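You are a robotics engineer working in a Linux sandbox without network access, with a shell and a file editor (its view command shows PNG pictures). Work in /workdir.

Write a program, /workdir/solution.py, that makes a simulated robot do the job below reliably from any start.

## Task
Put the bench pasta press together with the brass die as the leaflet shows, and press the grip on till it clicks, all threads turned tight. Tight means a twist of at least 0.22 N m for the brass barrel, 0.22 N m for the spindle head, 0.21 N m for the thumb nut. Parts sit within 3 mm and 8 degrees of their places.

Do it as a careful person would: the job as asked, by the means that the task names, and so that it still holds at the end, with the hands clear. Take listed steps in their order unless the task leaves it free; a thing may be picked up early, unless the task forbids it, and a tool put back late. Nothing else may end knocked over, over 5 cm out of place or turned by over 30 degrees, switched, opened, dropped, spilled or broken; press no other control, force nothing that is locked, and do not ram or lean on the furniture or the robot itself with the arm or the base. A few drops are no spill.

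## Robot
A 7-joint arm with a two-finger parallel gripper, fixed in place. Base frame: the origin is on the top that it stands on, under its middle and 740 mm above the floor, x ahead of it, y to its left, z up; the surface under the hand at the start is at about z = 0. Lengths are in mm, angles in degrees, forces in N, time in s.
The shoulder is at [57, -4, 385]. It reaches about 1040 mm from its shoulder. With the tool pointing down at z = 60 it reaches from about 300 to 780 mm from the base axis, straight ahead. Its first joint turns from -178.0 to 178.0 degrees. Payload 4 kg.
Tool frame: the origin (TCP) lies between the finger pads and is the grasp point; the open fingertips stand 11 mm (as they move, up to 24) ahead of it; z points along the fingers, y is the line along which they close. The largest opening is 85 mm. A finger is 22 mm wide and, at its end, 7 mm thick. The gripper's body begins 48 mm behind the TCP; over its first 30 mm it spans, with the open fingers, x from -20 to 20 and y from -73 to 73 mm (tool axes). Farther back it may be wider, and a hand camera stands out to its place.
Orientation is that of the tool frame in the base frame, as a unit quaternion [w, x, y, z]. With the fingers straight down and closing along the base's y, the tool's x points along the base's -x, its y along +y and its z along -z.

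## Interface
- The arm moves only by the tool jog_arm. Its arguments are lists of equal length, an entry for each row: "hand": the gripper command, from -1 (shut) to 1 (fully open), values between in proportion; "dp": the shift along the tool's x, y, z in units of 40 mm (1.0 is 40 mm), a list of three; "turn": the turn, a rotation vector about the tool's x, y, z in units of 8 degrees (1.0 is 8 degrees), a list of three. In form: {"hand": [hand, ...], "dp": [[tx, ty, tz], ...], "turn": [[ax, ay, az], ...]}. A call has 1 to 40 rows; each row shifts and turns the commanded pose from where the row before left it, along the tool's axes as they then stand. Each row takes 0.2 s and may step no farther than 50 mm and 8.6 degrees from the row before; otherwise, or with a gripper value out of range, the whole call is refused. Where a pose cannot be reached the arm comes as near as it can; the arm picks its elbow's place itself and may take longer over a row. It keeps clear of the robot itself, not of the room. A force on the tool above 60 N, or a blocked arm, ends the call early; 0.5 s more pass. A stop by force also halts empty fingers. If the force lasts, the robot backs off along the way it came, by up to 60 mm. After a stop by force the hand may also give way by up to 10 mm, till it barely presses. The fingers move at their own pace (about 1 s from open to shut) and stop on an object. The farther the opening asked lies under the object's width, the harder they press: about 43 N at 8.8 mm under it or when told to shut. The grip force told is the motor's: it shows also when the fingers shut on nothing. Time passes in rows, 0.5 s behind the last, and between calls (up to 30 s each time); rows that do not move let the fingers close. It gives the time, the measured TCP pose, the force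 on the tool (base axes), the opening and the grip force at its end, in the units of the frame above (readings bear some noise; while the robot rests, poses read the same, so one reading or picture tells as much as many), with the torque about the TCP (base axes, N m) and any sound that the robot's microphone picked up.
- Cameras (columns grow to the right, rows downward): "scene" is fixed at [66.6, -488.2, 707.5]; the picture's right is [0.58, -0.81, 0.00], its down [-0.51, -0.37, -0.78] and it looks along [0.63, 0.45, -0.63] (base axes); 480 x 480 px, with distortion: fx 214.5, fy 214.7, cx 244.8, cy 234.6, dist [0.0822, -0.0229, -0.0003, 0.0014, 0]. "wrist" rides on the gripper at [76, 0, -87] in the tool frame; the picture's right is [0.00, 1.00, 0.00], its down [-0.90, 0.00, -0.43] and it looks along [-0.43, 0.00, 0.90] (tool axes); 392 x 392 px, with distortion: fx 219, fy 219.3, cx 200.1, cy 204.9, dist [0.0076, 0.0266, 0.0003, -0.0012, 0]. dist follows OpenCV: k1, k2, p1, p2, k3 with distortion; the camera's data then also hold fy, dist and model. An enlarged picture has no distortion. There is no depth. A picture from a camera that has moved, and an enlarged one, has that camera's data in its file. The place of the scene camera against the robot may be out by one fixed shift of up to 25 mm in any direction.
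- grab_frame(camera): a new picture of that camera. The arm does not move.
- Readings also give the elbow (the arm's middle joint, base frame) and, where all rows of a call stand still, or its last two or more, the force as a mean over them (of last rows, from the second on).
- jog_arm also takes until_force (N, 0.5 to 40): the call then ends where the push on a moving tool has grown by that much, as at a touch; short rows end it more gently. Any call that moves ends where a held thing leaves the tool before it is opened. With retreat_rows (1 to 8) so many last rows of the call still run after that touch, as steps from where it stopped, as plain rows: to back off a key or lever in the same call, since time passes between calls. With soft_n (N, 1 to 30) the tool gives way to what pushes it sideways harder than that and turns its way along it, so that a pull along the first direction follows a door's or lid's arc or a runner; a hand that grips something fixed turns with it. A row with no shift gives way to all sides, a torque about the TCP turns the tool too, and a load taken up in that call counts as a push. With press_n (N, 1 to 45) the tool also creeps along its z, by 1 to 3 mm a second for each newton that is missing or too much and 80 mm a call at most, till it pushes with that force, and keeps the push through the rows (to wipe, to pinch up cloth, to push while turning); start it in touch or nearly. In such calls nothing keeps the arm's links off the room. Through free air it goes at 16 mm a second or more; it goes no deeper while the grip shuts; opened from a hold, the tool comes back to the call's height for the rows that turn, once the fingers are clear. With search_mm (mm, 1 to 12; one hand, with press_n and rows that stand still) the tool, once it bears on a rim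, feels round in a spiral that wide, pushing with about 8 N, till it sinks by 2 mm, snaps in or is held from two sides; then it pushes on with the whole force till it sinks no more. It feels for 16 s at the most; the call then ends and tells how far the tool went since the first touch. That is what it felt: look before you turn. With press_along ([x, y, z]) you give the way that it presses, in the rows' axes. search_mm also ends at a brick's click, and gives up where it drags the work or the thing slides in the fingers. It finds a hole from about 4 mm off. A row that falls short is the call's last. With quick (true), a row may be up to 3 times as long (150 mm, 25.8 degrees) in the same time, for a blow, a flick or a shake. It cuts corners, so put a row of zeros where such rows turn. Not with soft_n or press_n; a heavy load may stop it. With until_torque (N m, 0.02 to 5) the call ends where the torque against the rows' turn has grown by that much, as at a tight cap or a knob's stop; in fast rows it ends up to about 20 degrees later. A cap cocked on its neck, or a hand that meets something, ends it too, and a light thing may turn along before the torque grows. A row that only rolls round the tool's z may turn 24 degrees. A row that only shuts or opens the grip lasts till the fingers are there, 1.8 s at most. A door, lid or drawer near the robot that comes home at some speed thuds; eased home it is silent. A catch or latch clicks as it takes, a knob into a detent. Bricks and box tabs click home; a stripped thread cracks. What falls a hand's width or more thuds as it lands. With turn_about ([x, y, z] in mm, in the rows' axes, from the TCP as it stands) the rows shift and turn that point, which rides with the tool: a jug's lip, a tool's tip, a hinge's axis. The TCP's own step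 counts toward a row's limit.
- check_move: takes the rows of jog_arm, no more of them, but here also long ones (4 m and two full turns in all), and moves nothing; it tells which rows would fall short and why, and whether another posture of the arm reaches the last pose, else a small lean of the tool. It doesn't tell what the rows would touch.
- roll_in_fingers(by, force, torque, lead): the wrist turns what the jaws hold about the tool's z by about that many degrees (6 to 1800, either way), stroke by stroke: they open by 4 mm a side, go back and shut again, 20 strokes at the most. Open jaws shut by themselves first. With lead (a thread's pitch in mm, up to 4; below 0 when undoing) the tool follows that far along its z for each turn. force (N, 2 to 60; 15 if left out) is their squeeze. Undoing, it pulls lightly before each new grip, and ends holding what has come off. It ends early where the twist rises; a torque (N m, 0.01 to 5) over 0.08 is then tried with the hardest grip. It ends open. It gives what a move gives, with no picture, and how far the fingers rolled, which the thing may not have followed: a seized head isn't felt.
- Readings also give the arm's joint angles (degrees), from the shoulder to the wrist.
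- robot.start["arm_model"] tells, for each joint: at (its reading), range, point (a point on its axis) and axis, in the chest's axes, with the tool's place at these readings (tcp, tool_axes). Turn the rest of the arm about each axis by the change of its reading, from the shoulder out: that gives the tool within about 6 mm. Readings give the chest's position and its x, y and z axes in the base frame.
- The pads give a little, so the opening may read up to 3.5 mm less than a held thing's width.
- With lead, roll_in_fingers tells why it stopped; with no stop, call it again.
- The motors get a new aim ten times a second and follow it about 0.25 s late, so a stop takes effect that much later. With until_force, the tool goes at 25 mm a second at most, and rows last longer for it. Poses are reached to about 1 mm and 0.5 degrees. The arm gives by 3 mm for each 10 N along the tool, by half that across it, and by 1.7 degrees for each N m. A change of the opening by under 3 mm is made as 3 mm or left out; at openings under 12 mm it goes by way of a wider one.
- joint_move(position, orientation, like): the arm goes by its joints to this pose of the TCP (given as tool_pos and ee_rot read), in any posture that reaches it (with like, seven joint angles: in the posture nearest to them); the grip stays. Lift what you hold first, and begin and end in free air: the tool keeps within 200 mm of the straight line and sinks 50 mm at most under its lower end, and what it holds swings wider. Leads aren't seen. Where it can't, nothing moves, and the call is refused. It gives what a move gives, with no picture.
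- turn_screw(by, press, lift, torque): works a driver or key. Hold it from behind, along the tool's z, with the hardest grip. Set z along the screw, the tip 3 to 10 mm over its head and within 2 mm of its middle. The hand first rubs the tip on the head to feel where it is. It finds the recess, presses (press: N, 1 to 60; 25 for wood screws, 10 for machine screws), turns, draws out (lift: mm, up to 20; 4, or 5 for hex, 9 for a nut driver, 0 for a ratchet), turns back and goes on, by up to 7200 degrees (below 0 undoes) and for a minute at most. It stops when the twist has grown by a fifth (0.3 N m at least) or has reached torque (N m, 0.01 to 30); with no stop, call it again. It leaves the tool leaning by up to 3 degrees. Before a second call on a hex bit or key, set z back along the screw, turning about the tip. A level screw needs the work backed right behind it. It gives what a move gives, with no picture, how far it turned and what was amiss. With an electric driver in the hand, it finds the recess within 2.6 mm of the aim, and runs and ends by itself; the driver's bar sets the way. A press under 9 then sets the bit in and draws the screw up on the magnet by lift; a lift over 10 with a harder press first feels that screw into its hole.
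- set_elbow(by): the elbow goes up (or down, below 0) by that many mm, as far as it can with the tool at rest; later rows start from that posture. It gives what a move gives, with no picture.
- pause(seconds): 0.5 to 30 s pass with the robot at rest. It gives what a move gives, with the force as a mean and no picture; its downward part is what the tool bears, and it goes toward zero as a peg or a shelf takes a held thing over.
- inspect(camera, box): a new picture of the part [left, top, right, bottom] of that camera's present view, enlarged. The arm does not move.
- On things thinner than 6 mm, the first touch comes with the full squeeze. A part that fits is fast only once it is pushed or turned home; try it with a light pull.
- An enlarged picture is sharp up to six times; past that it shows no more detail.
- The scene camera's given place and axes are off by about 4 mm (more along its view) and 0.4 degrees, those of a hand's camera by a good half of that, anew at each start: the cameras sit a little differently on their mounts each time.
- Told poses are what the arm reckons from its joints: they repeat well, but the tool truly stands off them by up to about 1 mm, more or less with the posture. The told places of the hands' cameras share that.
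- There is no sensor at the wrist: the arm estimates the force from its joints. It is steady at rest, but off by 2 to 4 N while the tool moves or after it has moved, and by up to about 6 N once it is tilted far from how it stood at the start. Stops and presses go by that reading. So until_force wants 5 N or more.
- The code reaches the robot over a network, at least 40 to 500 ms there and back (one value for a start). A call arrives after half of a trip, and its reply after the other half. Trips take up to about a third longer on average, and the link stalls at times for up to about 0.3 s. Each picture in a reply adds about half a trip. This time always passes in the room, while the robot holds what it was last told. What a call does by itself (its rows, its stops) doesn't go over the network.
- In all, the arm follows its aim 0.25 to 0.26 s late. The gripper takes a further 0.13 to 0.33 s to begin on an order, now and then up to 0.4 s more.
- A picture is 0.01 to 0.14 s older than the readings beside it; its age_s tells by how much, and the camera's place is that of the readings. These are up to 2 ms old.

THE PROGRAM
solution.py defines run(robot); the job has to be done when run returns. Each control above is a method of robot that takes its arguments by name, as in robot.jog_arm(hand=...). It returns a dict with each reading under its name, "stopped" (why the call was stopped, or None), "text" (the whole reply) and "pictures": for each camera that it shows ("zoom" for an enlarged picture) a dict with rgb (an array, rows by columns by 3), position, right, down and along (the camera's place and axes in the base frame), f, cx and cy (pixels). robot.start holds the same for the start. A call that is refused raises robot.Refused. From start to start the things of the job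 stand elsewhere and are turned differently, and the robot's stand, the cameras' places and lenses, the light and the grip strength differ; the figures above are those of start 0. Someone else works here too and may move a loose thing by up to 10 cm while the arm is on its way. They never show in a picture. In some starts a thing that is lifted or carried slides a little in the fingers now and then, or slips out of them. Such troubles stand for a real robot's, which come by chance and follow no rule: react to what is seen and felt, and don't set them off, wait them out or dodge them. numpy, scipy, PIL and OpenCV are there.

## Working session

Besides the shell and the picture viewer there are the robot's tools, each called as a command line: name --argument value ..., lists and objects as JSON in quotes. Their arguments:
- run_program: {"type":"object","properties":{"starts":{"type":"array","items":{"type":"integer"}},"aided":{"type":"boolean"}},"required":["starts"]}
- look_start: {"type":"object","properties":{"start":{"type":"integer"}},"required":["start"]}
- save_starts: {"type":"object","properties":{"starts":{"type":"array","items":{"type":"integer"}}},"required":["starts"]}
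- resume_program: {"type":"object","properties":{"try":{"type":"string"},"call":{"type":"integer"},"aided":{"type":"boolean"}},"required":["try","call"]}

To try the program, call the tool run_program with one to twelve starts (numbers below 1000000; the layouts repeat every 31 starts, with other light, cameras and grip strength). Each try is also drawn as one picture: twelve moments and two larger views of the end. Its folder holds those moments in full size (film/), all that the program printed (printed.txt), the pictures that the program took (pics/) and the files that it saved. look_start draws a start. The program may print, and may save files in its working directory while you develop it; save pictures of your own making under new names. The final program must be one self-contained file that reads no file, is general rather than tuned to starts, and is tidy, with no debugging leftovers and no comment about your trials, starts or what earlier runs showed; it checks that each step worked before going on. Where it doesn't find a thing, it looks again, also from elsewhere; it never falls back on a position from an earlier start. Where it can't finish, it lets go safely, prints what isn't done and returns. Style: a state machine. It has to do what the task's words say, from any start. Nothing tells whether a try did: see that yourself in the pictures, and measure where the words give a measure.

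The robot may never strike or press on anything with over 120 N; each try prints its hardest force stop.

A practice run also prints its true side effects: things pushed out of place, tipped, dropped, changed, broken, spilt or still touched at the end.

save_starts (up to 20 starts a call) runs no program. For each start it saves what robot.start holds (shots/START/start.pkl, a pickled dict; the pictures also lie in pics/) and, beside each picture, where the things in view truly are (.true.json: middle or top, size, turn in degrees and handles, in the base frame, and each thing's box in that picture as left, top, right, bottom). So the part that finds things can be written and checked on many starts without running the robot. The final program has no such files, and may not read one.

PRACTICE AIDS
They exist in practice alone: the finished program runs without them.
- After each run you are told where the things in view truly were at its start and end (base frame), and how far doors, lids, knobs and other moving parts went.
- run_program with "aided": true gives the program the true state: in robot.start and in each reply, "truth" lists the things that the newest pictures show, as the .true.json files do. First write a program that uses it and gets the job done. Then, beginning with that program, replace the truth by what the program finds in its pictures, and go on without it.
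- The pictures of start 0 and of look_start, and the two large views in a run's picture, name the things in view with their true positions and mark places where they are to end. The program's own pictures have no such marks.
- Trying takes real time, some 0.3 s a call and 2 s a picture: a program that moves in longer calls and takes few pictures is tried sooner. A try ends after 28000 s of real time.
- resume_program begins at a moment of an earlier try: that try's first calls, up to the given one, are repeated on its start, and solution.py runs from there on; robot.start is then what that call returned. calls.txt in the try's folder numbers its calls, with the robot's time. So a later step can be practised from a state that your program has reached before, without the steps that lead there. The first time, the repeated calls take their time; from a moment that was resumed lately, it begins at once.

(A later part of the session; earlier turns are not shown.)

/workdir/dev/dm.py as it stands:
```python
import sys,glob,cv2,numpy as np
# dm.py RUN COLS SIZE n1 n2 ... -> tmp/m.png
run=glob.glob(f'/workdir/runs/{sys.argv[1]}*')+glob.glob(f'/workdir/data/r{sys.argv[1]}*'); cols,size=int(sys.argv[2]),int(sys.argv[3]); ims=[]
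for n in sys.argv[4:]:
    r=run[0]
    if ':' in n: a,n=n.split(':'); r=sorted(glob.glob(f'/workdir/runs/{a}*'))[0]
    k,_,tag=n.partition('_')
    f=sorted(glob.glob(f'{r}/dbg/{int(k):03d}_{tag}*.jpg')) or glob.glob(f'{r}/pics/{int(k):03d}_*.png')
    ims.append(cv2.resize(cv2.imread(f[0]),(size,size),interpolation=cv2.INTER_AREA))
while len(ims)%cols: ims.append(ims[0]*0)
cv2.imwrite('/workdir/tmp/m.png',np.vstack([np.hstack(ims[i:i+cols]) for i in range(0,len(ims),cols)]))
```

```bash
cd /workdir && cat src/70_job.py
```

```text
# ---------------------------------------------------------------- moving, looking and handling

HOVER = 12.0
STROKE = 170.0


class Worker:
    """The arm at the bench: what the states of the job do with it."""

    def __init__(self, robot):
        self.arm, self.bench = Arm(robot), Bench()
        self.model = self.arm.model
        self.held, self.held_width = None, 0.0

    # ---- moving

    def router(self):
        return Router(self.model, self.bench.things(), round(self.arm.opening), self.held)

    def try_travel(self, postures, costs):
        """Goes to the cheapest of some postures to which a way is free; gives its index, or None."""
        router = self.router()
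        for k in np.argsort(costs)[:8]:
            for _ in range(3):
                stops = np.isfinite(costs[k]) and router.route(self.arm.joints, postures[k])
                if not stops:
                    break
                if self.arm.follow(stops):
                    return k
        return None

    def travel(self, postures, costs):
        index = self.try_travel(postures, costs)
        if index is None:
            self.clear_away()
            raise Setback("there is no free way for the arm")
        return index

    def go_near(self, tool, posture):
        """Goes to a tool pose in a posture like the given one, or else in any; tells whether it found a way."""
        alike, good = self.model.polish(posture[None], tool[None, :3, 3], tool[None, :3, :3], 6)
        q = np.vstack([alike[good], self.model.postures(tool)[0]])
        costs = np.where(arm_room(self.model, q, self.bench.things()) > 5, np.abs(q - posture).max(1), np.inf)
        return self.try_travel(q, costs) is not None

    def go_above(self, point, wrist):
        """Goes with the tool pointing down to a point, with the last joint at a given angle."""
        q, _ = self.model.postures(pose(point, axes_from(-Z, point)))
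        costs = self.model.strain(q)
        q[:, 6] = wrist
        self.travel(q, costs)

    def clear_away(self, far=60.0, **options):
        """Moves the hand, with what it holds, in a straight line into the freest space above or behind it."""
        router, tool = self.router(), self.arm.aim
        ways = [Z, -tool[:3, 2], *(unit(heading(side) + Z * rise) for rise in (2, 0.6, 0.15) for side in range(0, 360, 30))]
        lines = np.array([[pose(way * s) @ tool for s in np.linspace(0, far, 9)[1:]] for way in ways])
        rooms = np.minimum(router.tool_room(lines.reshape(-1, 4, 4)), 12).reshape(len(ways), -1)
        q, good = self.model.polish(np.tile(self.arm.joints, (len(ways), 1)), lines[:, -1, :3, 3], lines[:, -1, :3, :3], 6)
        good &= (self.model.margin(q).min(1) > 2) & (arm_room(self.model, q, router.things) > 5)
        merits = rooms.min(1) + rooms.mean(1) + 12 * np.array(ways)[:, 2] + 8 * np.minimum(rooms.min(1) + 2, 0) + 100 * good
        return self.arm.glide(lines[np.argmax(merits), -1], 60, **options)

    def back_out(self, opening):
        """Opens the fingers and draws them straight back."""
        self.arm.set_opening(opening)
        self.held = None
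        self.arm.glide(self.arm.aim @ pose(-Z * STAND_OFF))

    def lower(self):
        """Lowers the held part straight down till it touches, and lets go of it."""
        self.arm.glide(pose(-Z * self.arm.aim[2, 3]) @ self.arm.aim, 25, until_force=6)
        self.back_out(self.held_width + 16)

    # ---- looking

    def look_at(self, subject, distance, slant, earlier=()):
        """Goes where the camera has a clear sight of a thing, from another side than in the earlier views."""
        tools, misses = viewpoints(subject.middle, distance, slant)
        eyes = tools[:, :3, :3] @ CAMERA_PLACE + tools[:, :3, 3]
        for view in earlier:
            misses += 3 * (unit(eyes - subject.middle) @ unit(view.eye - subject.middle) > 0.92)
        router = self.router()
        free = np.flatnonzero(router.tool_room(tools) > router.ROOM)
        q, index = self.model.postures(tools[free], (0, -25, 25))
        index = free[index]
        marks = carry(subject.pose, subject.shape.corners[::len(subject.shape.corners) // 25 + 1])
        hiders = self.bench.hiders(subject.shape)
        hidden = cache(lambda eye: 1 - in_sight(marks, np.array(eye), hiders, 6).mean())
        costs = misses[index] + self.model.effort(q, self.arm.joints) + [9 * hidden(tuple(eye)) for eye in eyes[index].round()]
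        costs[np.minimum(arm_room(self.model, q, router.things), self_room(self.model, q)) < router.ROOM] = np.inf
        self.travel(q, costs)

    def picture_of(self, thing):
        return self.arm.picture(thing.middle, 1.1 * thing.shape.radius + 12)

    def sweep(self, found, centre=None, radius=np.inf):
        """Looks closely at what could be loose things in the camera's view, or at those round a centre and at that centre.

        `found` has the evidence for the things seen so far.
        """
        bench, view = self.bench, self.arm.picture()
        shapes = [shape for shape in LIES if shape not in bench.mounted]
        known = lambda: [bench.loose[shape] for shape in found if shape in bench.loose]
        points = [point for point in likely_parts(view, bench.standing() + known())
                  if bench.on_table(point) and (centre is None or math.dist(point[:2], centre[:2]) < radius)]
        for point in points[:14] + ([] if centre is None else [centre]):
            if view.shows(view.project(point[None]), view.cover(known(), 3))[0]:
                close = self.arm.picture(point, 85)
                close.blocked |= close.cover(bench.standing(), 4)
                thing, result = recognise(close, point, shapes, bench.upset) or (None, None)
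                if centre is not None: note('spot',close,[thing or Thing(NUT,pose(point))],result or Fit(None,None))  #D
                log('spot',close.n,point,thing and (thing.shape.name,thing.middle,round(result.score,2),round(result.evidence)))  #D
                if thing and result.evidence > found.get(thing.shape, 0) and not bench.deceptive(thing):
                    found[thing.shape] = result.evidence
                    bench.note(thing)
        return view

    def sight_rest(self, point):
        """Takes down where the crank's rest is, if it is near a point."""
        rest = recognise_rest(self.arm.picture(point, 140), point, self.bench.hiders(REST))
        if rest:
            self.bench.fixtures[REST] = rest
            note('rest',SEEN[-1],[rest],Fit(None,None),rest.middle)  #D

    def seek_rest(self, view):
        """Searches the table in a view piece by piece, from the stand outward, till the crank's rest is known."""
        pieces = sorted(((x, y, 0) for x in range(-320, 321, 160) for y in (-220, -60, 100)), key=np.linalg.norm)
        points = carry(self.bench.stand.pose, np.array(pieces))
        for point in points[view.shows(view.project(points))]:
            if REST not in self.bench.fixtures:
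                self.sight_rest(point)

    def sight_stack(self, view, point, things):
        """The shift that takes a point on some mounted things to where the view shows it; none if the held part hides them."""
        hiders = self.bench.hiders(*(thing.shape for thing in things)) + ([self.in_hand] if self.held else [])
        result = fit(things, [view], pose(point), [2, 2, 0.3, 0, 0, 0], 2, hiders)
        note('stack',view,things,result,result.motion[:3,3])  #D
        if self.held and (result.length < 150 or result.score < 0.35):
            return np.zeros(3)
        if result.score < 0.3:
            raise Setback(f"the {things[-1].shape.name} doesn't show where it should be")
        return result.motion[:3, 3] * [1, 1, 0]

    def sight_perched(self, part):
        """Looks from three sides for a part that was meant to be mounted; takes it down as loose if it lies on the press."""
        bench, shape, views = self.bench, part.shape, []
        bench.loose[shape] = raised = part.moved(pose(Z * (STEP_OF[shape].entry - part.place[2])))
        point = raised.place + Z * min(shape.middle[2], 30)
        for _ in range(3):
            self.look_at(raised, 240, 38, views)
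            views.append(self.arm.picture(point, shape.radius + 55))
        for v in views: note('perchview',v,[part],Fit(None,None),point,v.truth.get(part.shape.name,{}).get('centre'),v.truth.get(part.shape.name,{}).get('tilt'))  #D
        del bench.loose[shape]
        if seen := recognise_perched(shape, views, point, bench.stack):
            bench.loose[shape] = seen
            note('perched',views[-1],[seen],Fit(None,None),seen.middle,round(angle_between(seen.axis,Z)))  #D

    def sight_square(self, views):
        """Measures how the spindle head is turned, from its square."""
        head, tries = self.bench.mounted[HEAD], []
        head = head.moved(pose(self.sight_stack(views[-1], carry(head.pose, SQUARE.middle), [head])))
        for yaw in range(0, 90, 10):
            square = Thing(SQUARE, pose(head.place, turn(Z, yaw)))
            result = fit([square], views, pose(square.middle), [0.4, 0.4, 0.4, 0, 0, 5], 0.7, [head])
            tries.append((result.score, bearing(square.moved(result.motion).pose[:3, 0])))
        log('square',np.round(np.array(tries)*[100,1]).astype(int).tolist(),'stand',round(bearing(self.bench.stand.pose[:3,0]),1))  #D
        self.bench.mounted[HEAD].pose[:3, :3] = turn(Z, max(tries)[1])

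    # ---- handling

    @property
    def in_hand(self):
        return self.held.moved(self.arm.tool)

    @property
    def hold(self):
        return Hold(inverse(self.held.pose), self.held_width)

    def holding(self):
        return -4.5 < self.arm.opening - self.held_width < 3

    def measure_held(self, view=None):
        """Measures how the held part sits in the fingers."""
        if not self.holding():
            raise Setback(f"the {self.held.shape.name} has left the fingers")
        tool, part = self.arm.tool, self.in_hand
        view, pads = view or self.picture_of(part), tool @ pose(Z * (fingertip(self.held_width) - 8))
        seen, result = measure_between_pads(part, view, pads, self.bench.hiders())
        note('held',view,[seen],result,measure_between_pads.tries,np.array(gap(pads, seen.pose @ inverse(part.pose) @ pads)),seen.place)  #D
        if result.score > 0.35:
            self.held = seen.moved(inverse(tool))
        elif result.length > 4 * part.shape.radius:
            raise Setback(f"the {part.shape.name} doesn't show in the fingers")

    def bring_over(self, goal_sets, rise):
        """Brings the held part to a height over the best of some poses; gives the Reach for that pose, or None."""
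        planner = Planner(self.model, self.bench.things())
        for goals in goal_sets:
            reach = planner.set_down(self.hold, goals, self.arm.joints)
            if reach and self.go_near(pose(Z * rise) @ reach.tool, reach.posture):
                return reach
        return None

    def surround(self, part):
        """Puts the open fingers round a threaded part from above, with the wrist wound back for a stroke; gives their pose."""
        arm, hold = self.arm, STEP_OF[part.shape].thread.hold
        arm.set_opening(hold.width + 16)
        tools = np.array([part.pose @ hold.spun(angle).tool for angle in range(0, 360, 30)])
        q, index = self.model.postures(pose(Z * (part.shape.height + 55 - hold.tool[2, 3])) @ tools)
        grasp = tools[index[self.travel(q, self.model.strain(q) + np.abs(q[:, 6] - STROKE / 2) / 30)]]
        grasp = pose(self.sight_stack(self.picture_of(part), part.middle, [part])) @ grasp
        if arm.glide(grasp, 25, until_force=12):
            raise Setback(f"the fingers met something on their way round the {part.shape.name}")
        return grasp

    def screw(self, part):
        """Turns a threaded part till the twist has stopped two strokes in a row; tells whether it did."""
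        arm, step = self.arm, STEP_OF[part.shape]
        thread = step.thread
        grasp = self.surround(part)
        posture, lowest, stops = arm.joints, step.home + thread.hold.tool[2, 3], 0
        for _ in range(math.ceil((step.rest - step.home) / thread.lead * 360 / STROKE) + 8):
            stops = stops + 1 if arm.stroke(STROKE, lead=thread.lead, torque=thread.torque) else 0
            if stops == 2:
                break
            grasp[2, 3] = np.clip(arm.tool[2, 3], lowest, max(lowest, grasp[2, 3]))
            arm.rewind(grasp, posture)
        arm.glide(pose(Z * (part.shape.height + 55 - thread.hold.tool[2, 3])) @ arm.aim)
        return stops == 2


# ---------------------------------------------------------------- the job

class State(Enum):
    FIND_STAND = auto()
    CALIBRATE = auto()
    SURVEY = auto()
    SEARCH = auto()
    LOCATE = auto()
    TAKE = auto()
    NUDGE = auto()
    PARK = auto()
    MOUNT = auto()
    CHECK = auto()
    FASTEN = auto()
    PRESS = auto()
    RECOVER = auto()
    FINISH = auto()
    GIVE_UP = auto()
    DONE = auto()


class Job(Worker):
    """The state machine: each state has a method of its name that does the work and gives the next state."""

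    PATIENCE = 14
    TROUBLES = Setback, ValueError, cv2.error  # a picture or a plan with nothing in it raises one of the last two

    def __init__(self, robot):
        super().__init__(robot)
        self.calibrated = False
        self.checked = True
        self.secured = set()
        self.failed_grasps, self.failed_holds = [], []
        self.last_seen = None
        self.setbacks, self.trouble = Counter(), ""

    def run(self):
        state = State.FIND_STAND
        while state is not State.DONE:
            log('=====',state.name,len(self.bench.mounted),'t',self.arm.reading['t'],'call',COUNT[0]); checkpoint(self,state)  #D
            try:
                state = getattr(self, state.name.lower())()
            except self.TROUBLES as setback:
                log('SETBACK',setback); print(round(self.arm.reading['t']),COUNT[0],state.name,setback)  #D
                state = self.detour(State.RECOVER, str(setback))

    @property
    def detours(self):
        """How often the present step has not gone the straight way."""
        return self.setbacks[len(self.secured)]

    def detour(self, state, trouble):
        """Takes down a trouble; gives the state that deals with it, unless the present step has had too many."""
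        self.trouble = trouble
        self.setbacks[len(self.secured)] += 1
        return state if self.detours <= self.PATIENCE else State.GIVE_UP

    @property
    def step(self):
        """The step whose part goes on next."""
        return STEPS[len(self.bench.mounted)]

    def next_task(self):
        """The state that carries the job on from how things stand."""
        if STAND not in self.bench.fixtures:
            return State.FIND_STAND
        if not self.calibrated:
            return State.CALIBRATE
        top = self.bench.stack[-1].shape
        if top is not STAND and not self.checked:
            return State.CHECK
< truncated lines 304-413 >
        self.look_at(part, 200, 35, views)
        views.append(self.picture_of(part))
        part, result = refine(part, views, bench.hiders(shape, REST))
        for v in views: note('refine',v,[part],result,part.middle,round(angle_between(part.axis,Z)))  #D
        if result.score < 0.36:
            raise Setback(f"the {shape.name} doesn't show in the same place from both sides")
        bench.loose[shape] = part
        return State.TAKE

    def plan_transfer(self, part):
        """How to take a part, and the state to follow: it is laid better first if it can't be mounted well as it lies."""
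        bench, shape = self.bench, part.shape
        planner, seats = Planner(self.model, bench.things(shape)), bench.seats(shape, self.step.rest)
        holds = [hold.doubted(self.failed_holds) for hold in holds_on(shape)]
        options = [(State.MOUNT, holds, seats[0], 6.5 + self.detours)]
        options += [(State.MOUNT, holds, goals, 6.5 + self.detours) for goals in seats[1:] if self.detours > 3]
        options += [(State.PARK, carrying_holds_on(shape), goals, np.inf) for goals in bench.parking(part)]
        options += [(State.MOUNT, holds, goals, np.inf) for goals in seats]
        for then, holds, goals, dearest in options:
            transfer = planner.transfer(part, holds, goals, self.arm.joints, self.failed_grasps)
            if transfer and transfer.cost < dearest:
                return transfer, then
        return None, State.NUDGE

    def take(self):
        """Takes the next part and lifts it clear."""
        arm, bench, shape = self.arm, self.bench, self.step.shape
        part = bench.loose[shape]
        if shape is not CRANK and abs(part.axis[2]) < 0.9:
            part = Thing(shape, pose(part.place, axes_from(part.axis, Z)))
        transfer, then = self.plan_transfer(part)
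        if transfer is None:
            return then
        hold, reach = transfer.hold, transfer.take
        log('plan',then.name,round(transfer.cost,1),'w',hold.width,'open',reach.opening,'lean',round(angle_between(reach.tool[:3,2],-Z)),'pitch',round(angle_between(hold.tool[:3,2],-Z)),hold.tool[:3,3],round(hold.cost,1),round(hold.sway,1))  #D
        arm.set_opening(reach.opening)
        if not self.go_near(reach.tool @ pose(-Z * STAND_OFF), reach.posture):
            self.failed_grasps.append(reach.tool)
            raise Setback(f"there is no free way to the {shape.name}")
        grasp = self.confirm_place(part) @ reach.tool
        arm.glide(grasp @ pose(-Z * STAND_OFF * 0.7))
        arm.glide(grasp, 25, until_force=10)
        self.held_width = hold.width
        if gap(arm.tool, grasp)[0] < 3.5:
            arm.set_opening(hold.width - 12)
        if not self.holding():
            self.failed_grasps.append(grasp)
            self.back_out(reach.opening)
            raise Setback(f"the fingers did not get hold of the {shape.name}")
        self.held = Thing(shape, inverse(hold.tool))
        del bench.loose[shape]
        if self.clear_away(70, until_force=18) and self.holding():
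            arm.glide(grasp, 25, until_force=10)
            self.failed_grasps.append(grasp)
            self.back_out(reach.opening)
            bench.loose[shape] = part
            raise Setback(f"the {shape.name} did not come away")
        self.measure_held()
        return then

    def confirm_place(self, part):
        """Looks at a part once more before the fingers go in; gives the small motion that it is off by."""
        view, hiders = self.picture_of(part), self.bench.hiders(part.shape, REST)
        result = fit([part], [view], pose(part.middle), [1.5, 1.5, 1, 0, 0, 2], 3, hiders)
        other, other_fit = recognise(view, part.middle, [part.shape], self.bench.upset) or (part, result)
        note('confirm',view,[part.moved(result.motion)],result,carry(result.motion,part.middle)-part.middle,other.middle-part.middle,round(other_fit.score,2))  #D
        moved = math.dist(other.middle, part.middle) > 5 and other_fit.evidence > 1.2 * result.evidence
        if moved or result.score < 0.42 or math.dist(carry(result.motion, part.middle), part.middle) > 5:
            raise Setback(f"the {part.shape.name} has been moved")
        return pose(-Z * result.motion[2, 3]) @ result.motion

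    def nudge(self):
        """Pushes a part that can't be taken where it lies a little way into the open."""
        arm, bench, shape = self.arm, self.bench, self.step.shape
        part = bench.loose[shape]
        push = Planner(self.model, bench.things(shape)).push(part, arm.joints)
        log('push',push and (round(push.cost,1),push.shift,round(angle_between(push.tool[:3,2],-Z))))  #D
        arm.set_opening(0)
        if not (push and self.go_near(push.tool @ pose(-Z * STAND_OFF), push.posture)):
            raise Setback(f"the {shape.name} can't be reached")
        if not arm.glide(push.tool, 25, until_force=8):
            arm.glide(pose(push.shift) @ push.tool, 18, until_force=12)
        bench.loose[shape] = part.moved(pose((arm.tool - push.tool)[:3, 3] * [0.8, 0.8, 0]))
        bench.upset.add(shape)
        self.clear_away()
        arm.set_opening(WIDEST)
        return self.detour(State.LOCATE, f"the {shape.name} can't be reached")

    def park(self):
        """Lays the held part on a free piece of the table; at worst just as it hangs in the fingers."""
        arm, bench, shape = self.arm, self.bench, self.held.shape
        low = max(carry(self.held.pose, shape.corners)[:, 2].max(), fingertip(self.held_width) + 5)
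        spot = bench.free_spot(self.in_hand) + Z * low
        hanging = np.array([pose(spot, turn(Z, yaw) @ DOWN) @ self.held.pose for yaw in range(0, 360, 30)])
        reach = self.bring_over([*bench.parking(self.in_hand), hanging], 45)
        if reach is None:
            self.clear_away()
            raise Setback(f"the {shape.name} can't be set down as it is held")
        goal = reach.tool @ self.held.pose
        with suppress(Setback):
            self.measure_held()
        if self.holding() and not arm.glide(pose(Z * 12) @ goal @ self.hold.tool, 25, until_force=10):
            arm.glide(pose(-Z * 4.5) @ goal @ self.hold.tool, 12, until_force=6)
        if not self.holding():
            raise Setback(f"the {shape.name} has left the fingers")
        bench.loose[shape] = Thing(shape, pose(-Z * 2.5) @ goal)
        bench.upset.add(shape)
        self.back_out(reach.opening)
        return self.detour(State.LOCATE, f"the {shape.name} can't be taken so that it goes on")

    def mount(self):
        """Sets the held part on the press; it is let go only when it has gone all the way on."""
        arm, bench, step = self.arm, self.bench, self.step
        rise = step.entry + HOVER - step.rest
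        reach = self.bring_over(bench.seats(step.shape, step.rest), rise)
        if reach is None:
            self.failed_holds.append(self.hold)
            return State.PARK
        seat = reach.tool @ self.held.pose
        mouth = seat[:3, 3] + Z * (step.entry - step.rest)
        below = [bench.mounted[CRANK]] if step.shape is GRIP else bench.stack[-2:]
        for _ in range(3):
            view = arm.picture(mouth + Z * (HOVER / 2 + step.shape.height / 4), max(45, 1.3 * step.shape.radius))
            self.measure_held(view)
            goal = pose(self.sight_stack(view, mouth, below)) @ seat @ self.hold.tool
            far, wide = gap(arm.tool @ self.held.pose, pose(Z * rise) @ goal @ self.held.pose)
            log('off',round(far,1),round(wide,1))  #D
            if far < 3 and wide < 2.5:
                break
            arm.glide(pose(Z * rise) @ goal, 25, until_force=12)
        arm.heard = ""
        stopped = arm.glide(pose(Z * (rise - HOVER + 4)) @ goal, 25, until_force=10)
        if not stopped:
            arm.glide(pose(-Z * (0 if step.slides_home else 3)) @ goal, 12, until_force=8)
        log('depth',self.in_hand.place[2]-step.rest)  #D
        if self.holding() and self.in_hand.place[2] > step.rest + 2.3:
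            arm.jog(np.zeros((4, 6)), press_n=11, search_mm=3, press_along=(-arm.tool[2, :3]).tolist())
            log('depth after search',self.in_hand.place[2]-step.rest)  #D
            if step.slides_home and self.in_hand.place[2] < step.entry - 10:
                arm.glide(pose(Z * (step.rest - self.in_hand.place[2])) @ arm.aim, 25, until_force=8)
        self.measure_held()
        if self.in_hand.place[2] > step.rest + (10 if step.slides_home else 3.2):
            arm.glide(pose(Z * (step.entry + HOVER - self.in_hand.place[2])) @ arm.aim, 30)
            raise Setback(f"the {step.shape.name} did not go on")
        self.presume_mounted(seat)
        self.back_out(reach.opening)
        return State.CHECK

    def check(self):
        """Looks whether the top part of the press sits in its place."""
        bench, views = self.bench, []
        part = bench.stack[-1]
        shape, step = part.shape, STEP_OF[part.shape]
        for _ in range(3):
            self.look_at(part, 170, 10 if shape is PISTON else 35, views)
            if shape is GRIP:
                self.sight_crank()
                part.pose[:2, 3] = bench.seats(GRIP, 0)[0][0][:2, 3]
            views.append(self.picture_of(part))
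            seen, result = measure_mounted(part, views, bench.hiders(shape))
            off, lean = seen.place - part.place, angle_between(seen.axis, Z)
            note('check',views[-1],[seen],result,off,round(lean,1),round(wrap(bearing(seen.pose[:3,0])-bearing(part.pose[:3,0])),1))  #D
            clear = result.score > 0.35 and shows_white(seen, views[-1], bench.stack[:-1]) if shape is PISTON else result.score > 0.5
            shown = clear and seen.place[2] > step.home - 3.5
            if shown and np.hypot(*off[:2]) < 3 and off[2] < 2.5 and lean < 11:
                if shape is HEAD and HEAD in self.secured:
                    self.sight_square([self.arm.picture(carry(part.pose, SQUARE.middle), 22)])
                if shape is CRANK:
                    part.pose[:3, :3] = seen.pose[:3, :3]
                if shape is NUT and NUT in self.secured:
                    self.sight_crank()
                if step.thread is None and shape is not GRIP:
                    self.secured.add(shape)
                self.checked, self.last_seen = True, None
                self.failed_grasps, self.failed_holds = [], []
                return self.next_task()
        del bench.mounted[shape]
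        self.secured.discard(shape)
        bench.upset.add(shape)
        if shown and result.score > 0.5:
            bench.loose[shape] = seen
        else:
            self.sight_perched(part)
        if shape in bench.loose:
            self.checked = True
            return self.detour(State.TAKE, f"the {shape.name} does not sit right")
        self.last_seen = part.middle
        raise Setback(f"the {shape.name} is not on the press")

    def sight_crank(self):
        """Measures which way the crank points; the nut holds it level, but it has some play on its square."""
        crank = self.bench.mounted[CRANK]
        crank.pose[:3, :3] = axes_from(Z, crank.pose[:3, 0])
        view = self.picture_of(crank)
        result = fit([crank], [view], crank.pose, [1, 1, 0.5, 0, 0, 6], 5, self.bench.hiders(CRANK))
        crank.pose[:3, :3] = result.motion[:3, :3] @ crank.pose[:3, :3]
        note('crank',view,[crank],result,round(wrap(bearing(crank.pose[:3,0])-bearing(self.bench.stand.pose[:3,0])),1))  #D

    def fasten(self):
        """Screws the top part tight."""
        part = self.bench.stack[-1]
        self.checked = False
        if not self.screw(part):
            raise Setback(f"the {part.shape.name} did not come tight")
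        part.pose[2, 3] = STEP_OF[part.shape].home
        self.secured.add(part.shape)
        return State.CHECK

    def press(self):
        """Presses the grip on with the shut fingers till it clicks, then makes sure that the threads are still tight."""
        arm, grip = self.arm, self.bench.mounted[GRIP]
        clicked = lambda: "snap" in arm.heard or "click" in arm.heard
        self.checked = False
        if not clicked():
            arm.set_opening(0)
            touch = grip.place + Z * (GRIP.height + fingertip(0))
            q, _ = self.model.postures([pose(touch + Z * 30, turn(Z, side) @ DOWN) for side in range(0, 360, 30)])
            self.travel(q, self.model.effort(q, arm.joints))
            above = pose(touch + self.sight_stack(self.picture_of(grip), grip.middle, [grip]) + Z * 8, arm.aim[:3, :3])
            arm.glide(above)
            if not arm.glide(pose(-Z * 18) @ above, 10, until_force=6):
                raise Setback("the fingers did not meet the grip")
            for push in (12, 20, 28, 36, 45):
                if not clicked():
                    arm.jog(np.zeros((6, 6)), press_n=push)
            if not clicked():
                arm.glide(pose(-Z * 2.5) @ arm.aim, 5)
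            arm.glide(pose(Z * 30) @ above, 40)
            if not clicked():
                raise Setback("the grip did not click")
        grip.pose[2, 3] = STEP_OF[GRIP].home
        if not self.screw(self.bench.mounted[NUT]):
            raise Setback("the threads did not come tight again")
        self.secured.add(GRIP)
        return State.CHECK

    def recover(self):
        """Finds out whether the hand still holds its part, and gets it clear of things."""
        arm = self.arm
        arm.call("pause", seconds=2)
        if self.held and not self.holding():
            part, self.held = self.in_hand, None
            self.bench.upset.add(part.shape)
            self.last_seen, self.checked = part.middle, False
            seat = self.bench.seats(part.shape, 0)[0][0]
            if math.dist(part.place[:2], seat[:2, 3]) < 50 and part.place[2] > 80:
                self.presume_mounted()
            arm.set_opening(self.held_width + 11)
        if self.router().tool_room(arm.tool[None])[0] < (8 if self.held else 20):
            self.clear_away()
        if self.held and self.detours % 3 and self.held_width > 10:
            return State.MOUNT
        if self.held:
            self.failed_holds.append(self.hold)
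            return State.PARK
        return self.next_task()

    def finish(self):
        self.clear_away()
        print("The press is together: its threads are tight and the grip has clicked on.")
        return State.DONE

    def give_up(self):
        """Lays down what the hand holds, gets clear, and tells what is not done."""
        trouble = self.trouble
        for lay_down in (self.park, self.park, self.lower):
            with suppress(*self.TROUBLES):
                if self.held and self.holding():
                    lay_down()
        with suppress(*self.TROUBLES):
            self.clear_away()
        missing = [step.shape.name for step in STEPS if step.shape not in self.secured]
        print(f"Not done: {', '.join(missing)}; {trouble}.")
        return State.DONE


def run(robot):
    Job(robot).run()
```

```bash
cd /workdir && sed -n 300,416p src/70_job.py
```

```text
            return State.CALIBRATE
        top = self.bench.stack[-1].shape
        if top is not STAND and not self.checked:
            return State.CHECK
        if top is not STAND and top not in self.secured:
            return State.PRESS if top is GRIP else State.FASTEN
        if top is GRIP:
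            return State.FINISH
        return State.LOCATE if self.step.shape in self.bench.loose else State.SURVEY

    def presume_mounted(self, part_pose=None):
        """Counts the next part as let go on the press, which has yet to be checked."""
        step = self.step
        height = step.rest if step.thread or step.shape is GRIP else step.home
        seat = self.bench.seats(step.shape, height)[0][0]
        self.bench.loose.pop(step.shape, None)
        self.bench.mounted[step.shape] = Thing(step.shape, seat if part_pose is None else pose(seat[:3, 3], part_pose[:3, :3]))
        self.checked = False

    def find_stand(self):
        """Looks for the stand from where the hand is, then all round from higher up, then from either side."""
        start = self.arm.tool[:3, 3] * [1, 1, 0]
        stations = [(turn(Z, side) @ start + Z * 450, wrist) for side in (0, -35, 35) for wrist in (90, -30, -150)]
        for station in [None, *stations]:
            if station:
                self.go_above(*station)
            for point in likely_stands(self.arm.picture()):
                stand = recognise_stand(self.arm.picture(point, 170), point)
                if stand:
                    self.bench.set_stand(stand)
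                    return State.CALIBRATE
        raise Setback("the stand is nowhere to be seen")

    def calibrate(self):
        """Measures the stand, and with it how the camera sits on the hand, from five sides."""
        stand, side, views = self.bench.stand, np.copysign(1, self.arm.joints[6]), []
        for height, wrist in ((470, 135), (470, -15), (170, -15), (170, -135), (170, 105)):
            self.go_above(stand.place + Z * height, side * wrist)
            views.append(self.arm.picture(stand.place + Z * 95, 55 if height < 200 else 70))
        result = fit([stand], views, pose(stand.place + Z * 90), [8, 8, 0, 0, 0, 3], 5, camera_slack=(3, 0.4))
        note('cal',views[-1],[stand.moved(result.motion)],result,result.camera[:3,3],stand.moved(result.motion).place)  #D
        if result.score < 0.4:
            del self.bench.fixtures[STAND]
            raise Setback("what looked like the stand doesn't measure like it")
        self.arm.mount_error = self.arm.mount_error @ result.camera
        self.bench.set_stand(stand.moved(result.motion))
        self.calibrated = True
        return State.SURVEY

    def survey(self):
        """Looks for the next part where it was last seen, or else for all loose things from over the stand."""
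        arm, bench, shape = self.arm, self.bench, self.step.shape
        stand, found = bench.stand, {}
        if self.last_seen is not None:
            below = self.last_seen * [1, 1, 0]
            self.look_at(Thing(shape, pose(below)), 380, 0)
            self.sweep(found, below, 300)
        if shape not in found:
            for side in (0, 120, 240):
                q, _ = self.model.postures([pose(stand.place + Z * 470, stand.pose[:3, :3] @ turn(Z, side + 90 + off) @ DOWN)
                                            for off in (-15, 0, 15)])
                self.travel(q, self.model.effort(q, arm.joints))
                if LEAFLET not in bench.fixtures:
                    bench.fixtures[LEAFLET] = recognise_leaflet([arm.picture()], stand)
                    note('leaflet',SEEN[-1],[bench.fixtures[LEAFLET]],Fit(None,None),bench.fixtures[LEAFLET].middle)  #D
                self.seek_rest(self.sweep(found))
        return State.LOCATE if shape in found else State.SEARCH

    def search(self):
        """Looks for a lost part under the ring, then on each piece of the table that the camera has not yet had in plain view."""
        bench, shape = self.bench, self.step.shape
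        bench.upset.add(shape)
        unseen, found = bench.table_marks(), {}
        spot, distance, slant = bench.stand.place, 260, 50
        for _ in range(16):
            with suppress(Setback):
                self.look_at(Thing(shape, pose(spot * [1, 1, 0])), distance, slant)
            view = self.sweep(found, spot)
            if shape in found:
                return State.LOCATE
            mask = view.cover(bench.standing())
            plain = np.all([view.shows(view.project(unseen + 30 * way), mask) for way in (X, Y, -X, -Y)], axis=0)
            plain &= np.linalg.norm(unseen - view.eye, axis=1) < 650
            unseen = unseen[~plain & (np.linalg.norm(unseen - spot, axis=1) > 70)]
            log('unseen',len(unseen),carry(inverse(bench.stand.pose),spot))  #D
            if not len(unseen):
                break
            neighbours = np.sum(np.linalg.norm(unseen - unseen[:, None], axis=2) < 200, axis=1)
            spot = unseen[np.argmax(neighbours - np.linalg.norm(unseen - bench.stand.place, axis=1) / 25)]
            distance, slant = 380, 12 * (1 + self.detours % 3)
        bench.missed.clear()
        self.presume_mounted()
        raise Setback(f"the {shape.name} is nowhere on the table")

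    def locate(self):
        """Measures the next part and its neighbours where they lie, from above and from one side."""
        bench, shape = self.bench, self.step.shape
        part = bench.loose[shape]
        if part.middle[2] > 70:
            self.presume_mounted()
            return State.CHECK
        found, views, self.last_seen = {}, [], part.middle
        for slant in (10, 35):
            if shape not in found:
                self.look_at(part, 290, slant, views)
                views.append(self.sweep(found, part.middle, 150))
        if shape not in found:
            bench.missed.append(part)
            bench.loose.pop(shape, None)
            raise Setback(f"the {shape.name} is no longer where it was")
        part = bench.loose[shape]
        if REST not in bench.fixtures or shape is CRANK:
            self.sight_rest(part.middle)
        views = [self.picture_of(part)]
        self.look_at(part, 200, 35, views)
        views.append(self.picture_of(part))
        part, result = refine(part, views, bench.hiders(shape, REST))
```

```bash
cd /workdir && cat src/35_find.py
```

```text
# ---------------------------------------------------------------- finding things on the table

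def resting(shape, tilt=0.0, roll=0.0, lift=0.0):
    """A shape lying on the table with its middle over the origin, tipped towards x."""
    axes = turn(Y, tilt) @ turn(X, roll)
    middle = axes @ shape.middle
    return pose((-middle[0], -middle[1], lift - (shape.corners @ axes[2]).min()), axes)


def against_table(view):
    """Each pixel's colour as the logarithm of its ratio to the bare table round it."""
    colour = np.log(cv2.GaussianBlur(view.rgb.astype(np.float32), (0, 0), 0.7) + 8)
    tint = colour - colour.mean(2, keepdims=True)
    wooden = (view.blocked == 0) & (tint[..., 0] > tint[..., 1]) & (tint[..., 1] > tint[..., 2])
    if wooden.sum() < 100:
        return np.zeros_like(colour)
    ratio = colour - np.median(colour[wooden], axis=0)
    shrink = max(1.0, view.focal / view.eye[2] * 8)
    for limit in (2.5, 1.5):
        bare = (unlikeness(ratio) < limit) & (view.blocked == 0)
        sums = np.dstack([colour, np.ones(bare.shape, np.float32)]) * bare[..., None]
        sums = cv2.resize(sums, None, fx=1 / shrink, fy=1 / shrink, interpolation=cv2.INTER_AREA)
        sums = cv2.GaussianBlur(sums, (0, 0), 3) + 0.05 * cv2.GaussianBlur(sums, (0, 0), 12) + 1e-3 * sums.mean((0, 1))
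        ratio = colour - cv2.resize(sums[..., :3] / (sums[..., 3:] + 1e-9), bare.shape[::-1])
    return ratio


def unlikeness(ratio):
    """Over one where a colour is more than the table's grain or a shadow."""
    light = ratio.mean(-1)
    tint = np.linalg.norm(ratio - light[..., None], axis=-1)
    return np.hypot(tint / 0.07, light / np.where(light > 0, 0.16, 0.26))


# Ranges of brightness, of green over red and of blue over green, all against the table.
COLOURS = {
    "red": [((-9, 9), (-9, -0.15), (0.05, 9))],
    "blue": [((-9, 9), (0.42, 9), (0.3, 9))],
    "brass": [((-9, 9), (-0.3, 0.3), (-9, -0.19)), ((0.7, 9), (0, 0.42), (-9, 0.3))],
    "white": [((0.4, 9), (0.06, 0.42), (0.02, 0.45))],
    "paper": [((0.25, 9), (0.03, 0.42), (0, 0.45))],
    "steel": [((-9, 9), (0.08, 0.42), (0.05, 0.45))],
    "black": [((-9, 0.3), (0.08, 0.42), (0.05, 0.45))],
    "beech": [((0.14, 0.75), (-0.15, 0.1), (-0.28, 0.02))],
    "walnut": [((-9, -0.1), (-0.2, 0.12), (-0.1, 0.2))]}


def colour_masks(view):
    """For each of the colours, the pixels that have it."""
    ratio = against_table(view)
    measures = ratio.mean(2), ratio[..., 1] - ratio[..., 0], ratio[..., 2] - ratio[..., 1]
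    within = lambda box: np.all([(low < m) & (m < high) for m, (low, high) in zip(measures, box)], axis=0)
    return {name: np.any([within(box) for box in boxes], axis=0) & (view.blocked == 0) for name, boxes in COLOURS.items()}


def spots(view, strength, size, height, least):
    """The places on a level where a map has its blobs of about some size, the strongest first."""
    sigma = size * view.focal / (view.eye[2] - height) / 2
    smooth = cv2.GaussianBlur(strength.astype(np.float32), (0, 0), sigma)
    blobs = smooth - 0.8 * cv2.GaussianBlur(smooth, (0, 0), 4 * sigma)
    window = np.ones((2 * math.ceil(1.5 * sigma) + 1,) * 2, np.uint8)
    rows, columns = np.nonzero((blobs >= cv2.dilate(blobs, window)) & (blobs > least))
    order = np.argsort(-blobs[rows, columns])
    return view.on_level(np.column_stack([columns, rows])[order], height)


class Scan:
    """A view made ready for trying many outlines at many places."""

    BINS = 12

    def __init__(self, view, point, grain):
        """`grain` is the size that a pixel is to have at the point, in mm."""
        factor = min(1.0, 1 / (grain * view.scale(point)))
        size = tuple(round(factor * n) for n in view.rgb.shape[1::-1])
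        factor = size[0] / view.rgb.shape[1]
        shrink = lambda picture: cv2.resize(picture, size, interpolation=cv2.INTER_AREA)
        self.view = View(shrink(view.rgb), view.focal * factor, (view.centre + 0.5) * factor - 0.5, view.camera)
        self.grain = 1 / self.view.scale(point)
        self.margin = max(size)
        unseen = shrink(view.blocked.astype(np.float32)) > 0
        dx, dy = self.view.slopes(1.0)
        maps = []
        for nx, ny, _ in (heading(180 * k / self.BINS) for k in range(self.BINS)):
            across, along = np.linalg.norm(dx * nx + dy * ny, axis=2), np.linalg.norm(dx * ny - dy * nx, axis=2)
            clear = np.maximum(across - 2 * along - 1.5, 0)
            maps.append(cv2.GaussianBlur(cv2.dilate(clear / (clear + 3), np.ones((3, 3))), (0, 0), 1.0))
        self.colours = {name: shrink(mask.astype(np.float32)) for name, mask in colour_masks(view).items()}
        maps += self.colours.values()
        maps = np.where(unseen, 0.3, maps).astype(np.float32)
        self.maps = np.pad(maps, [(0, 0)] + [(self.margin, self.margin)] * 2, constant_values=0.3)

    def _sums(self, layers, pixels, shifts):
        _, height, width = self.maps.shape
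        cells = np.round(pixels).astype(int) + self.margin
        index = (layers * height + cells[:, 1]) * width + cells[:, 0]
        return self.maps.take(index[:, None] + shifts @ [1, width], mode="clip").mean(0)

    def likeness(self, thing, shifts):
        """How well a thing's edges and colour fit the picture at each of some shifts in pixels."""
        view = self.view
        points, tangents = outline([thing], view.eye, 4 * self.grain)
        pixels = view.project(points)
        along = view.project(points + 0.1 * tangents) - pixels
        bins = np.round(np.arctan2(along[:, 0], -along[:, 1]) / np.pi * self.BINS).astype(int) % self.BINS
        inside = view.cover([thing])
        round_it = cv2.dilate(inside, np.ones((11, 11))) - cv2.dilate(inside, np.ones((5, 5)))
        if min(inside.sum(), round_it.sum()) < 20:
            return np.zeros(len(shifts))
        score = self._sums(bins, pixels, shifts)
        layer = self.BINS + list(COLOURS).index(thing.shape.colour)
        for mask, weight in ((inside, 0.5), (round_it, -0.3)):
            cells = np.argwhere(mask)[:, ::-1]
            score += weight * self._sums(layer, cells[::len(cells) // 60 + 1], shifts)
        return score

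    def slide(self, thing, span):
        """Slides a thing over the table by up to `span`; gives how well it fits at the best place, and that thing."""
        steps = np.arange(-math.ceil(span / self.grain / 2), math.ceil(span / self.grain / 2) + 1) * 2
        shifts = np.stack(np.meshgrid(steps, steps), -1).reshape(-1, 2)
        score = self.likeness(thing, shifts)
        found = self.view.on_level(self.view.project(thing.middle) + shifts[np.argmax(score)], thing.middle[2])
        return float(score.max()), thing.moved(pose(found - thing.middle))

    def area(self, colour, point, radius):
        """How many square mm near a point have a colour."""
        disc = np.zeros(self.view.blocked.shape, np.float32)
        cv2.circle(disc, self.view.project(point).astype(int).tolist(), int(radius / self.grain), 1, -1)
        return (disc * self.colours[colour]).sum() * self.grain ** 2

    def best(self, shape, rest, point, span, yaws, keep=2):
        """The best few ways, well apart in their turn, that a shape could rest near a point."""
        point = self.view.on_level(self.view.project(point), carry(rest, shape.middle)[2]) * [1, 1, 0]
        tried = [(*self.slide(Thing(shape, pose(point, turn(Z, yaw)) @ rest), span), yaw) for yaw in yaws]
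        kept = []
        for score, thing, yaw in sorted(tried, key=lambda entry: -entry[0]):
            if len(kept) < keep and all(abs(wrap(yaw - other)) > 45 for _, _, other in kept):
                kept.append((score, thing, yaw))
        return [entry[:2] for entry in kept]


# The ways that each part can lie, as (tilt, roll, number of turns to try); the usual way comes first.
LIES = {
    DIE: [(0, 0, 1), (180, 0, 1), (97, 0, 24)],
    SPARE_DIE: [(0, 0, 1)],
    BARREL: [(96.9, 0, 36), (0, 0, 1), (180, 0, 1)],
    PISTON: [(0, 0, 1), (90, 0, 24), (123, 0, 24)],
    HEAD: [(111.1, 0, 36), (0, 0, 1)],
    CRANK: [(0, 0, 36), (0, 90, 36), (0, -90, 36), (-10, 180, 36)],
    NUT: [(0, 0, 1), (180, 0, 1), (90, 0, 18), (45, 0, 18)],
    GRIP: [(86, 0, 24), (0, 0, 1), (180, 0, 1)]}


def settle(thing, views, reach, hiders=()):
    """Fits a thing that lies on the table; gives it at its measured pose, and the Fit.

    A crank with its pin up may also lie on its rest or lean on it, and either way round.
    """
    starts = [(thing, [5, 5, 0, 0, 0, 6], 0.0)]
    if thing.shape is CRANK and thing.axis[2] > 0.8:
        starts, pixel = [], views[0].project(thing.middle)
        for yaw in bearing(thing.pose[:3, 0]) + np.array([0, 180]):
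            for tilt, lift, give in ((0, 0, 0), (0, 12, 0), (18, 0, 1), (-18, 0, 1)):
                lie = pose(axes=turn(Z, yaw)) @ resting(CRANK, tilt, 0, lift)
                point = views[0].on_level(pixel, carry(lie, CRANK.middle)[2]) * [1, 1, 0]
                starts.append((Thing(CRANK, pose(point) @ lie), [5, 5, give, 2 * give, 2 * give, 6], 0.03 * give + lift / 1000))
    tries = []
    for start, slack, doubt in starts:
        result = fit([start], views, pose(start.middle), slack, reach, hiders)
        tries.append((result.score - doubt, start.moved(result.motion), result))
    return max(tries, key=lambda entry: entry[0])[1:]


def right_way_up(thing, views, hiders):
    """A thing as it is, or a crank turned over if its pin speaks for that; its plate looks the same from both faces."""
    def evidence(crank):
        pin = Thing(PIN, crank.pose)
        result = fit([pin], views, pose(pin.middle), [0.7, 0.7, 0.5, 0, 0, 0], 0.7, [crank, *hiders])
        return (result.score - 0.3) * result.length + 6 * min(crank.bottom + 4, 0)

    if thing.shape is not CRANK:
        return thing
    return max(thing, Thing(CRANK, thing.pose @ about(Z * 5, turn(X, 180))), key=evidence)


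def refine(thing, views, hiders):
    """Fits a thing in views from several sides, where it may also lean on something; gives it, and the Fit."""
    shifts = (0, -7, 7) if thing.shape is CRANK else (0,)
    thing, result = max((settle(thing.moved(pose(thing.pose[:3, 0] * shift)), views, 4, hiders) for shift in shifts),
                        key=lambda entry: entry[1].score)
    starts = [thing]
    if thing.shape is CRANK:
        starts += [thing.moved(about(thing.middle, turn(heading(side), 12) @ turn(thing.axis, flip)))
                   for side in range(0, 360, 90) for flip in (0, 180)]
    tries = [(fit([start], views, pose(start.middle), [4, 4, 4, 5, 5, 5], 5, hiders), start) for start in starts]
    free_fit, start = max(tries, key=lambda entry: entry[0].score)
    free = right_way_up(start.moved(free_fit.motion), views, hiders)
    alike = abs(free.middle[2] - thing.middle[2]) < 3 and angle_between(free.axis, thing.axis) < 4
    if free.axis @ thing.axis < 0 or (not alike and free_fit.score > result.score + 0.04):
        return free.moved(pose(Z * max(0, -free.bottom))), free_fit
    return thing, result


def recognise(view, point, shapes, upset=()):
    """The thing that lies near a point, with its Fit, or None. Shapes in `upset` may lie in any way."""
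    scan, guesses = Scan(view, point, 1.0), []
    for shape in shapes:
        if scan.area(shape.colour, point, 45) > 3 * shape.radius:
            for tilt, roll, turns in LIES[shape][:None if shape in upset else 1]:
                guesses += scan.best(shape, resting(shape, tilt, roll), point, 36, np.arange(turns) * 360 / turns)
    guesses.sort(key=lambda entry: -entry[0])
    found = []
    for likeness, guess in guesses[:5]:
        if likeness > max(0.45, guesses[0][0] - 0.35):
            thing, result = settle(guess, [view], 3)
            if thing.shape in upset and result.score < 0.55:
                thing, result = refine(thing, [view], ())
            needed = 0.65 if thing.shape in (BARREL, HEAD) else 0.85
            if result.score + 0.35 * likeness > needed and view.share_shown(thing) > 0.35:
                found.append((thing, result))
    return max(found, key=lambda entry: entry[1].evidence, default=None)


def recognise_perched(shape, views, point, stack):
    """A part that lies on the press in any way with its middle near a point, or None; the edges of the press are left out."""
    for view in views:
        _, pixels, _ = view.trace(stack, 1 / view.scale(point))
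        for pixel in np.round(pixels).astype(int).tolist():
            cv2.circle(view.blocked, pixel, round(1.2 * view.scale(point)), 1, -1)
    scans = [Scan(view, point, 1.3) for view in views]

    def best_near(things, span, step, keep):
        offsets, tried = np.mgrid[(slice(-span, span + 1, step),) * 3].reshape(3, -1).T, []
        for thing in things:
            likeness = 0
            for scan in scans:
                shifts = np.round((scan.view.project(thing.middle + offsets) - scan.view.project(thing.middle)) / 2).astype(int)
                _, first, back = np.unique(shifts @ [1, 10000], return_index=True, return_inverse=True)
                likeness = likeness + scan.likeness(thing, 2 * shifts[first])[back] / len(scans)
            tried.append((likeness.max(), thing.moved(pose(offsets[np.argmax(likeness)]))))
        return sorted(tried, key=lambda entry: -entry[0])[:keep]

    turns = [turn(Z, side) @ turn(Y, tilt) @ turn(Z, spin)
             for tilt in np.arange(0, 181, 22.5) for side in np.linspace(0, 360, 1 + round(15 * heading(tilt)[1]), endpoint=False)
             for spin in range(0, 360 if shape is CRANK else 1, 20)]
    guesses = best_near([Thing(shape, pose(point - axes @ shape.middle, axes)) for axes in turns], 48, 4, 30)
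    found = []
    for likeness, guess in best_near([guess for _, guess in guesses], 12, 2, 10):
        for reach in (6, 3):
            result = fit([guess], views, pose(guess.middle), [4, 4, 4, 8, 8, 8], reach, stack)
            guess = guess.moved(result.motion)
        room = clearance(carry(guess.pose, shape.corners)[None], 0.0, stack)[0]
        log('perch',round(likeness,2),round(result.score,2),round(result.length),round(room,1),guess.middle-point,round(angle_between(guess.axis,Z)))  #D
        if result.score > 0.57 and -3 < room < 6:
            found.append((result.evidence, guess))
    return max(found, key=lambda entry: entry[0], default=(0, None))[1]


def recognise_rest(view, point, hiders):
    """The crank's rest if it is within 90 mm of a point, or None; it is too like the table to make a spot."""
    tries = [settle(guess, [view], 3, hiders)
             for _, guess in Scan(view, point, 1.3).best(REST, resting(REST), point, 90, range(0, 180, 10), 3)]
    rest, result = max(tries, key=lambda entry: entry[1].evidence)
    log('rest?', [(np.round(t.place[:2]).tolist(), round(r.score, 2), round(r.length)) for t, r in tries])  #D
    return rest if result.length > 230 and (result.score - 0.35) * result.length > 55 else None


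def likely_parts(view, known):
    """The places in a view that could be parts other than the known ones."""
    colours = colour_masks(view)
    marks = np.any([colours[shape.colour] for shape in LIES], axis=0)
    return spots(view, marks & (view.cover(known, 3) == 0), 26, 15, 0.08)


def likely_stands(view):
    """The places in a view that could be the red stand."""
    return spots(view, colour_masks(view)["red"], 70, 50, 0.08)[:3]


def recognise_stand(view, point):
    """The stand if it is near a point, or None."""
    scan = Scan(view, point, 2.2)
    (_, stand), = scan.best(STAND, resting(STAND), point, 50, range(0, 360, 10), 1)
    likeness, stand = scan.slide(stand, 10)
    result = fit([stand], [view], pose(stand.middle), [8, 8, 0, 0, 0, 8], 5)
    return stand.moved(result.motion) if likeness > 0.6 and result.score > 0.5 else None


def recognise_leaflet(views, stand):
    """The leaflet that is propped up behind the stand."""
    view = max(views, key=lambda view: view.camera[:3, 2] @ stand.pose[:3, 1])
    point = carry(stand.pose, 255 * Y + 133 * Z)
    scan, yaws = Scan(view, point, 4), bearing(stand.pose[:3, 0]) + np.arange(-28, 29, 4)
    for span in (170, 50):
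        (_, leaflet), = scan.best(LEAFLET, resting(LEAFLET, 0, -LEAFLET_LEAN), point, span, yaws, 1)
        point = leaflet.middle
    return leaflet.moved(fit([leaflet], views, pose(point), [20, 20, 0, 0, 0, 5], 12, [stand]).motion)


def measure_between_pads(part, view, pads, hiders):
    """Fits a held part, which may have slid or swivelled between the pads; gives it, and the Fit.

    The less of the part shows, the more it is trusted to be where it was.
    """
    def attempt(slide, swivel, give):
        start = part.moved(about(pads[:3, 3], turn(pads[:3, 1], swivel)) @ pose(part.axis * slide))
        slack = [give, min(give, 0.7), give, 1, min(2 * give, 4), min(give, 1.5)]
        result = fit([start], [view], pads, slack, max(give, 1), hiders)
        seen = start.moved(result.motion)
        far, wide = gap(pads, seen.pose @ inverse(part.pose) @ pads)
        shown = min(1.0, result.length / (8 * part.shape.radius))
        return (result.score - 0.4) * shown - 0.015 * far - 0.04 * math.log1p(wide / 4), seen, result

    tries = [attempt(0, swivel, give) for swivel, give in ((0, 0.3), (0, 2), (0, 5), (-12, 3), (12, 3))]
    for swivels in ((0, -14, 14, -28, 28), (-42, 42, -56, 56, -70, 70, -84, 84)):
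        if max(tries, key=lambda entry: entry[0])[2].score < 0.55:
            tries += [attempt(slide, swivel, 4) for slide in (0, -9, 9, -18, 18) for swivel in swivels]
    measure_between_pads.tries=[round(t[2].score,2) for t in tries[:5]],len(tries)  #D
    return max(tries, key=lambda entry: entry[0])[1:]


def shows_white(piston, view, hiders):
    """Whether a view has the piston's colour at its top, where an empty barrel would show brass."""
    points = carry(piston.pose, np.array([heading(side) * r + Z * z for side in range(0, 360, 20) for r, z in ((5, 42), (15, 20))]))
    pixels = view.project(points[in_sight(points, view.eye, hiders)])
    columns, rows = np.round(pixels[view.shows(pixels)]).astype(int).T
    _, green, blue = view.rgb[rows, columns].T + 8.0
    return np.sum(green < 1.5 * blue) > len(rows) / 2


def measure_mounted(part, views, hiders):
    """Fits a part on the press, where it may also sit high or askew; gives it, and the Fit."""
    starts = [(part, 1, 0.0)]
    if len(views) > 1:
        starts += [(part.moved(pose(Z * rise)), 4, 0.08) for rise in (8, 18, 32, 48)]
        starts += [(part.moved(pose(Z * 10) @ about(part.place, turn(heading(side), 14))), 4, 0.08) for side in range(0, 360, 90)]
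    if part.shape is CRANK:
        starts.append((part.moved(about(part.place, turn(part.pose[:3, 1], 7))), 1, 0.0))
    tries = []
    for start, give, doubt in starts:
        result = fit([start], views, start.pose, [give, give, 2 + give, 2 * give, 2 * give, 3], 1.5 + give, hiders)
        tries.append((result.score - doubt, start.moved(result.motion), result))
    _, seen, result = max(tries, key=lambda entry: entry[0])
    return right_way_up(seen, views, hiders), result
```

```bash
cd /workdir && python dev/dm.py 044_start8 3 330 044_start8:543_spot 044_start19:656_spot 044_start24:468_spot 044_start24:473_spot 044_start24:477_spot 044_start24:476_spot
```

```text
(no output)
```

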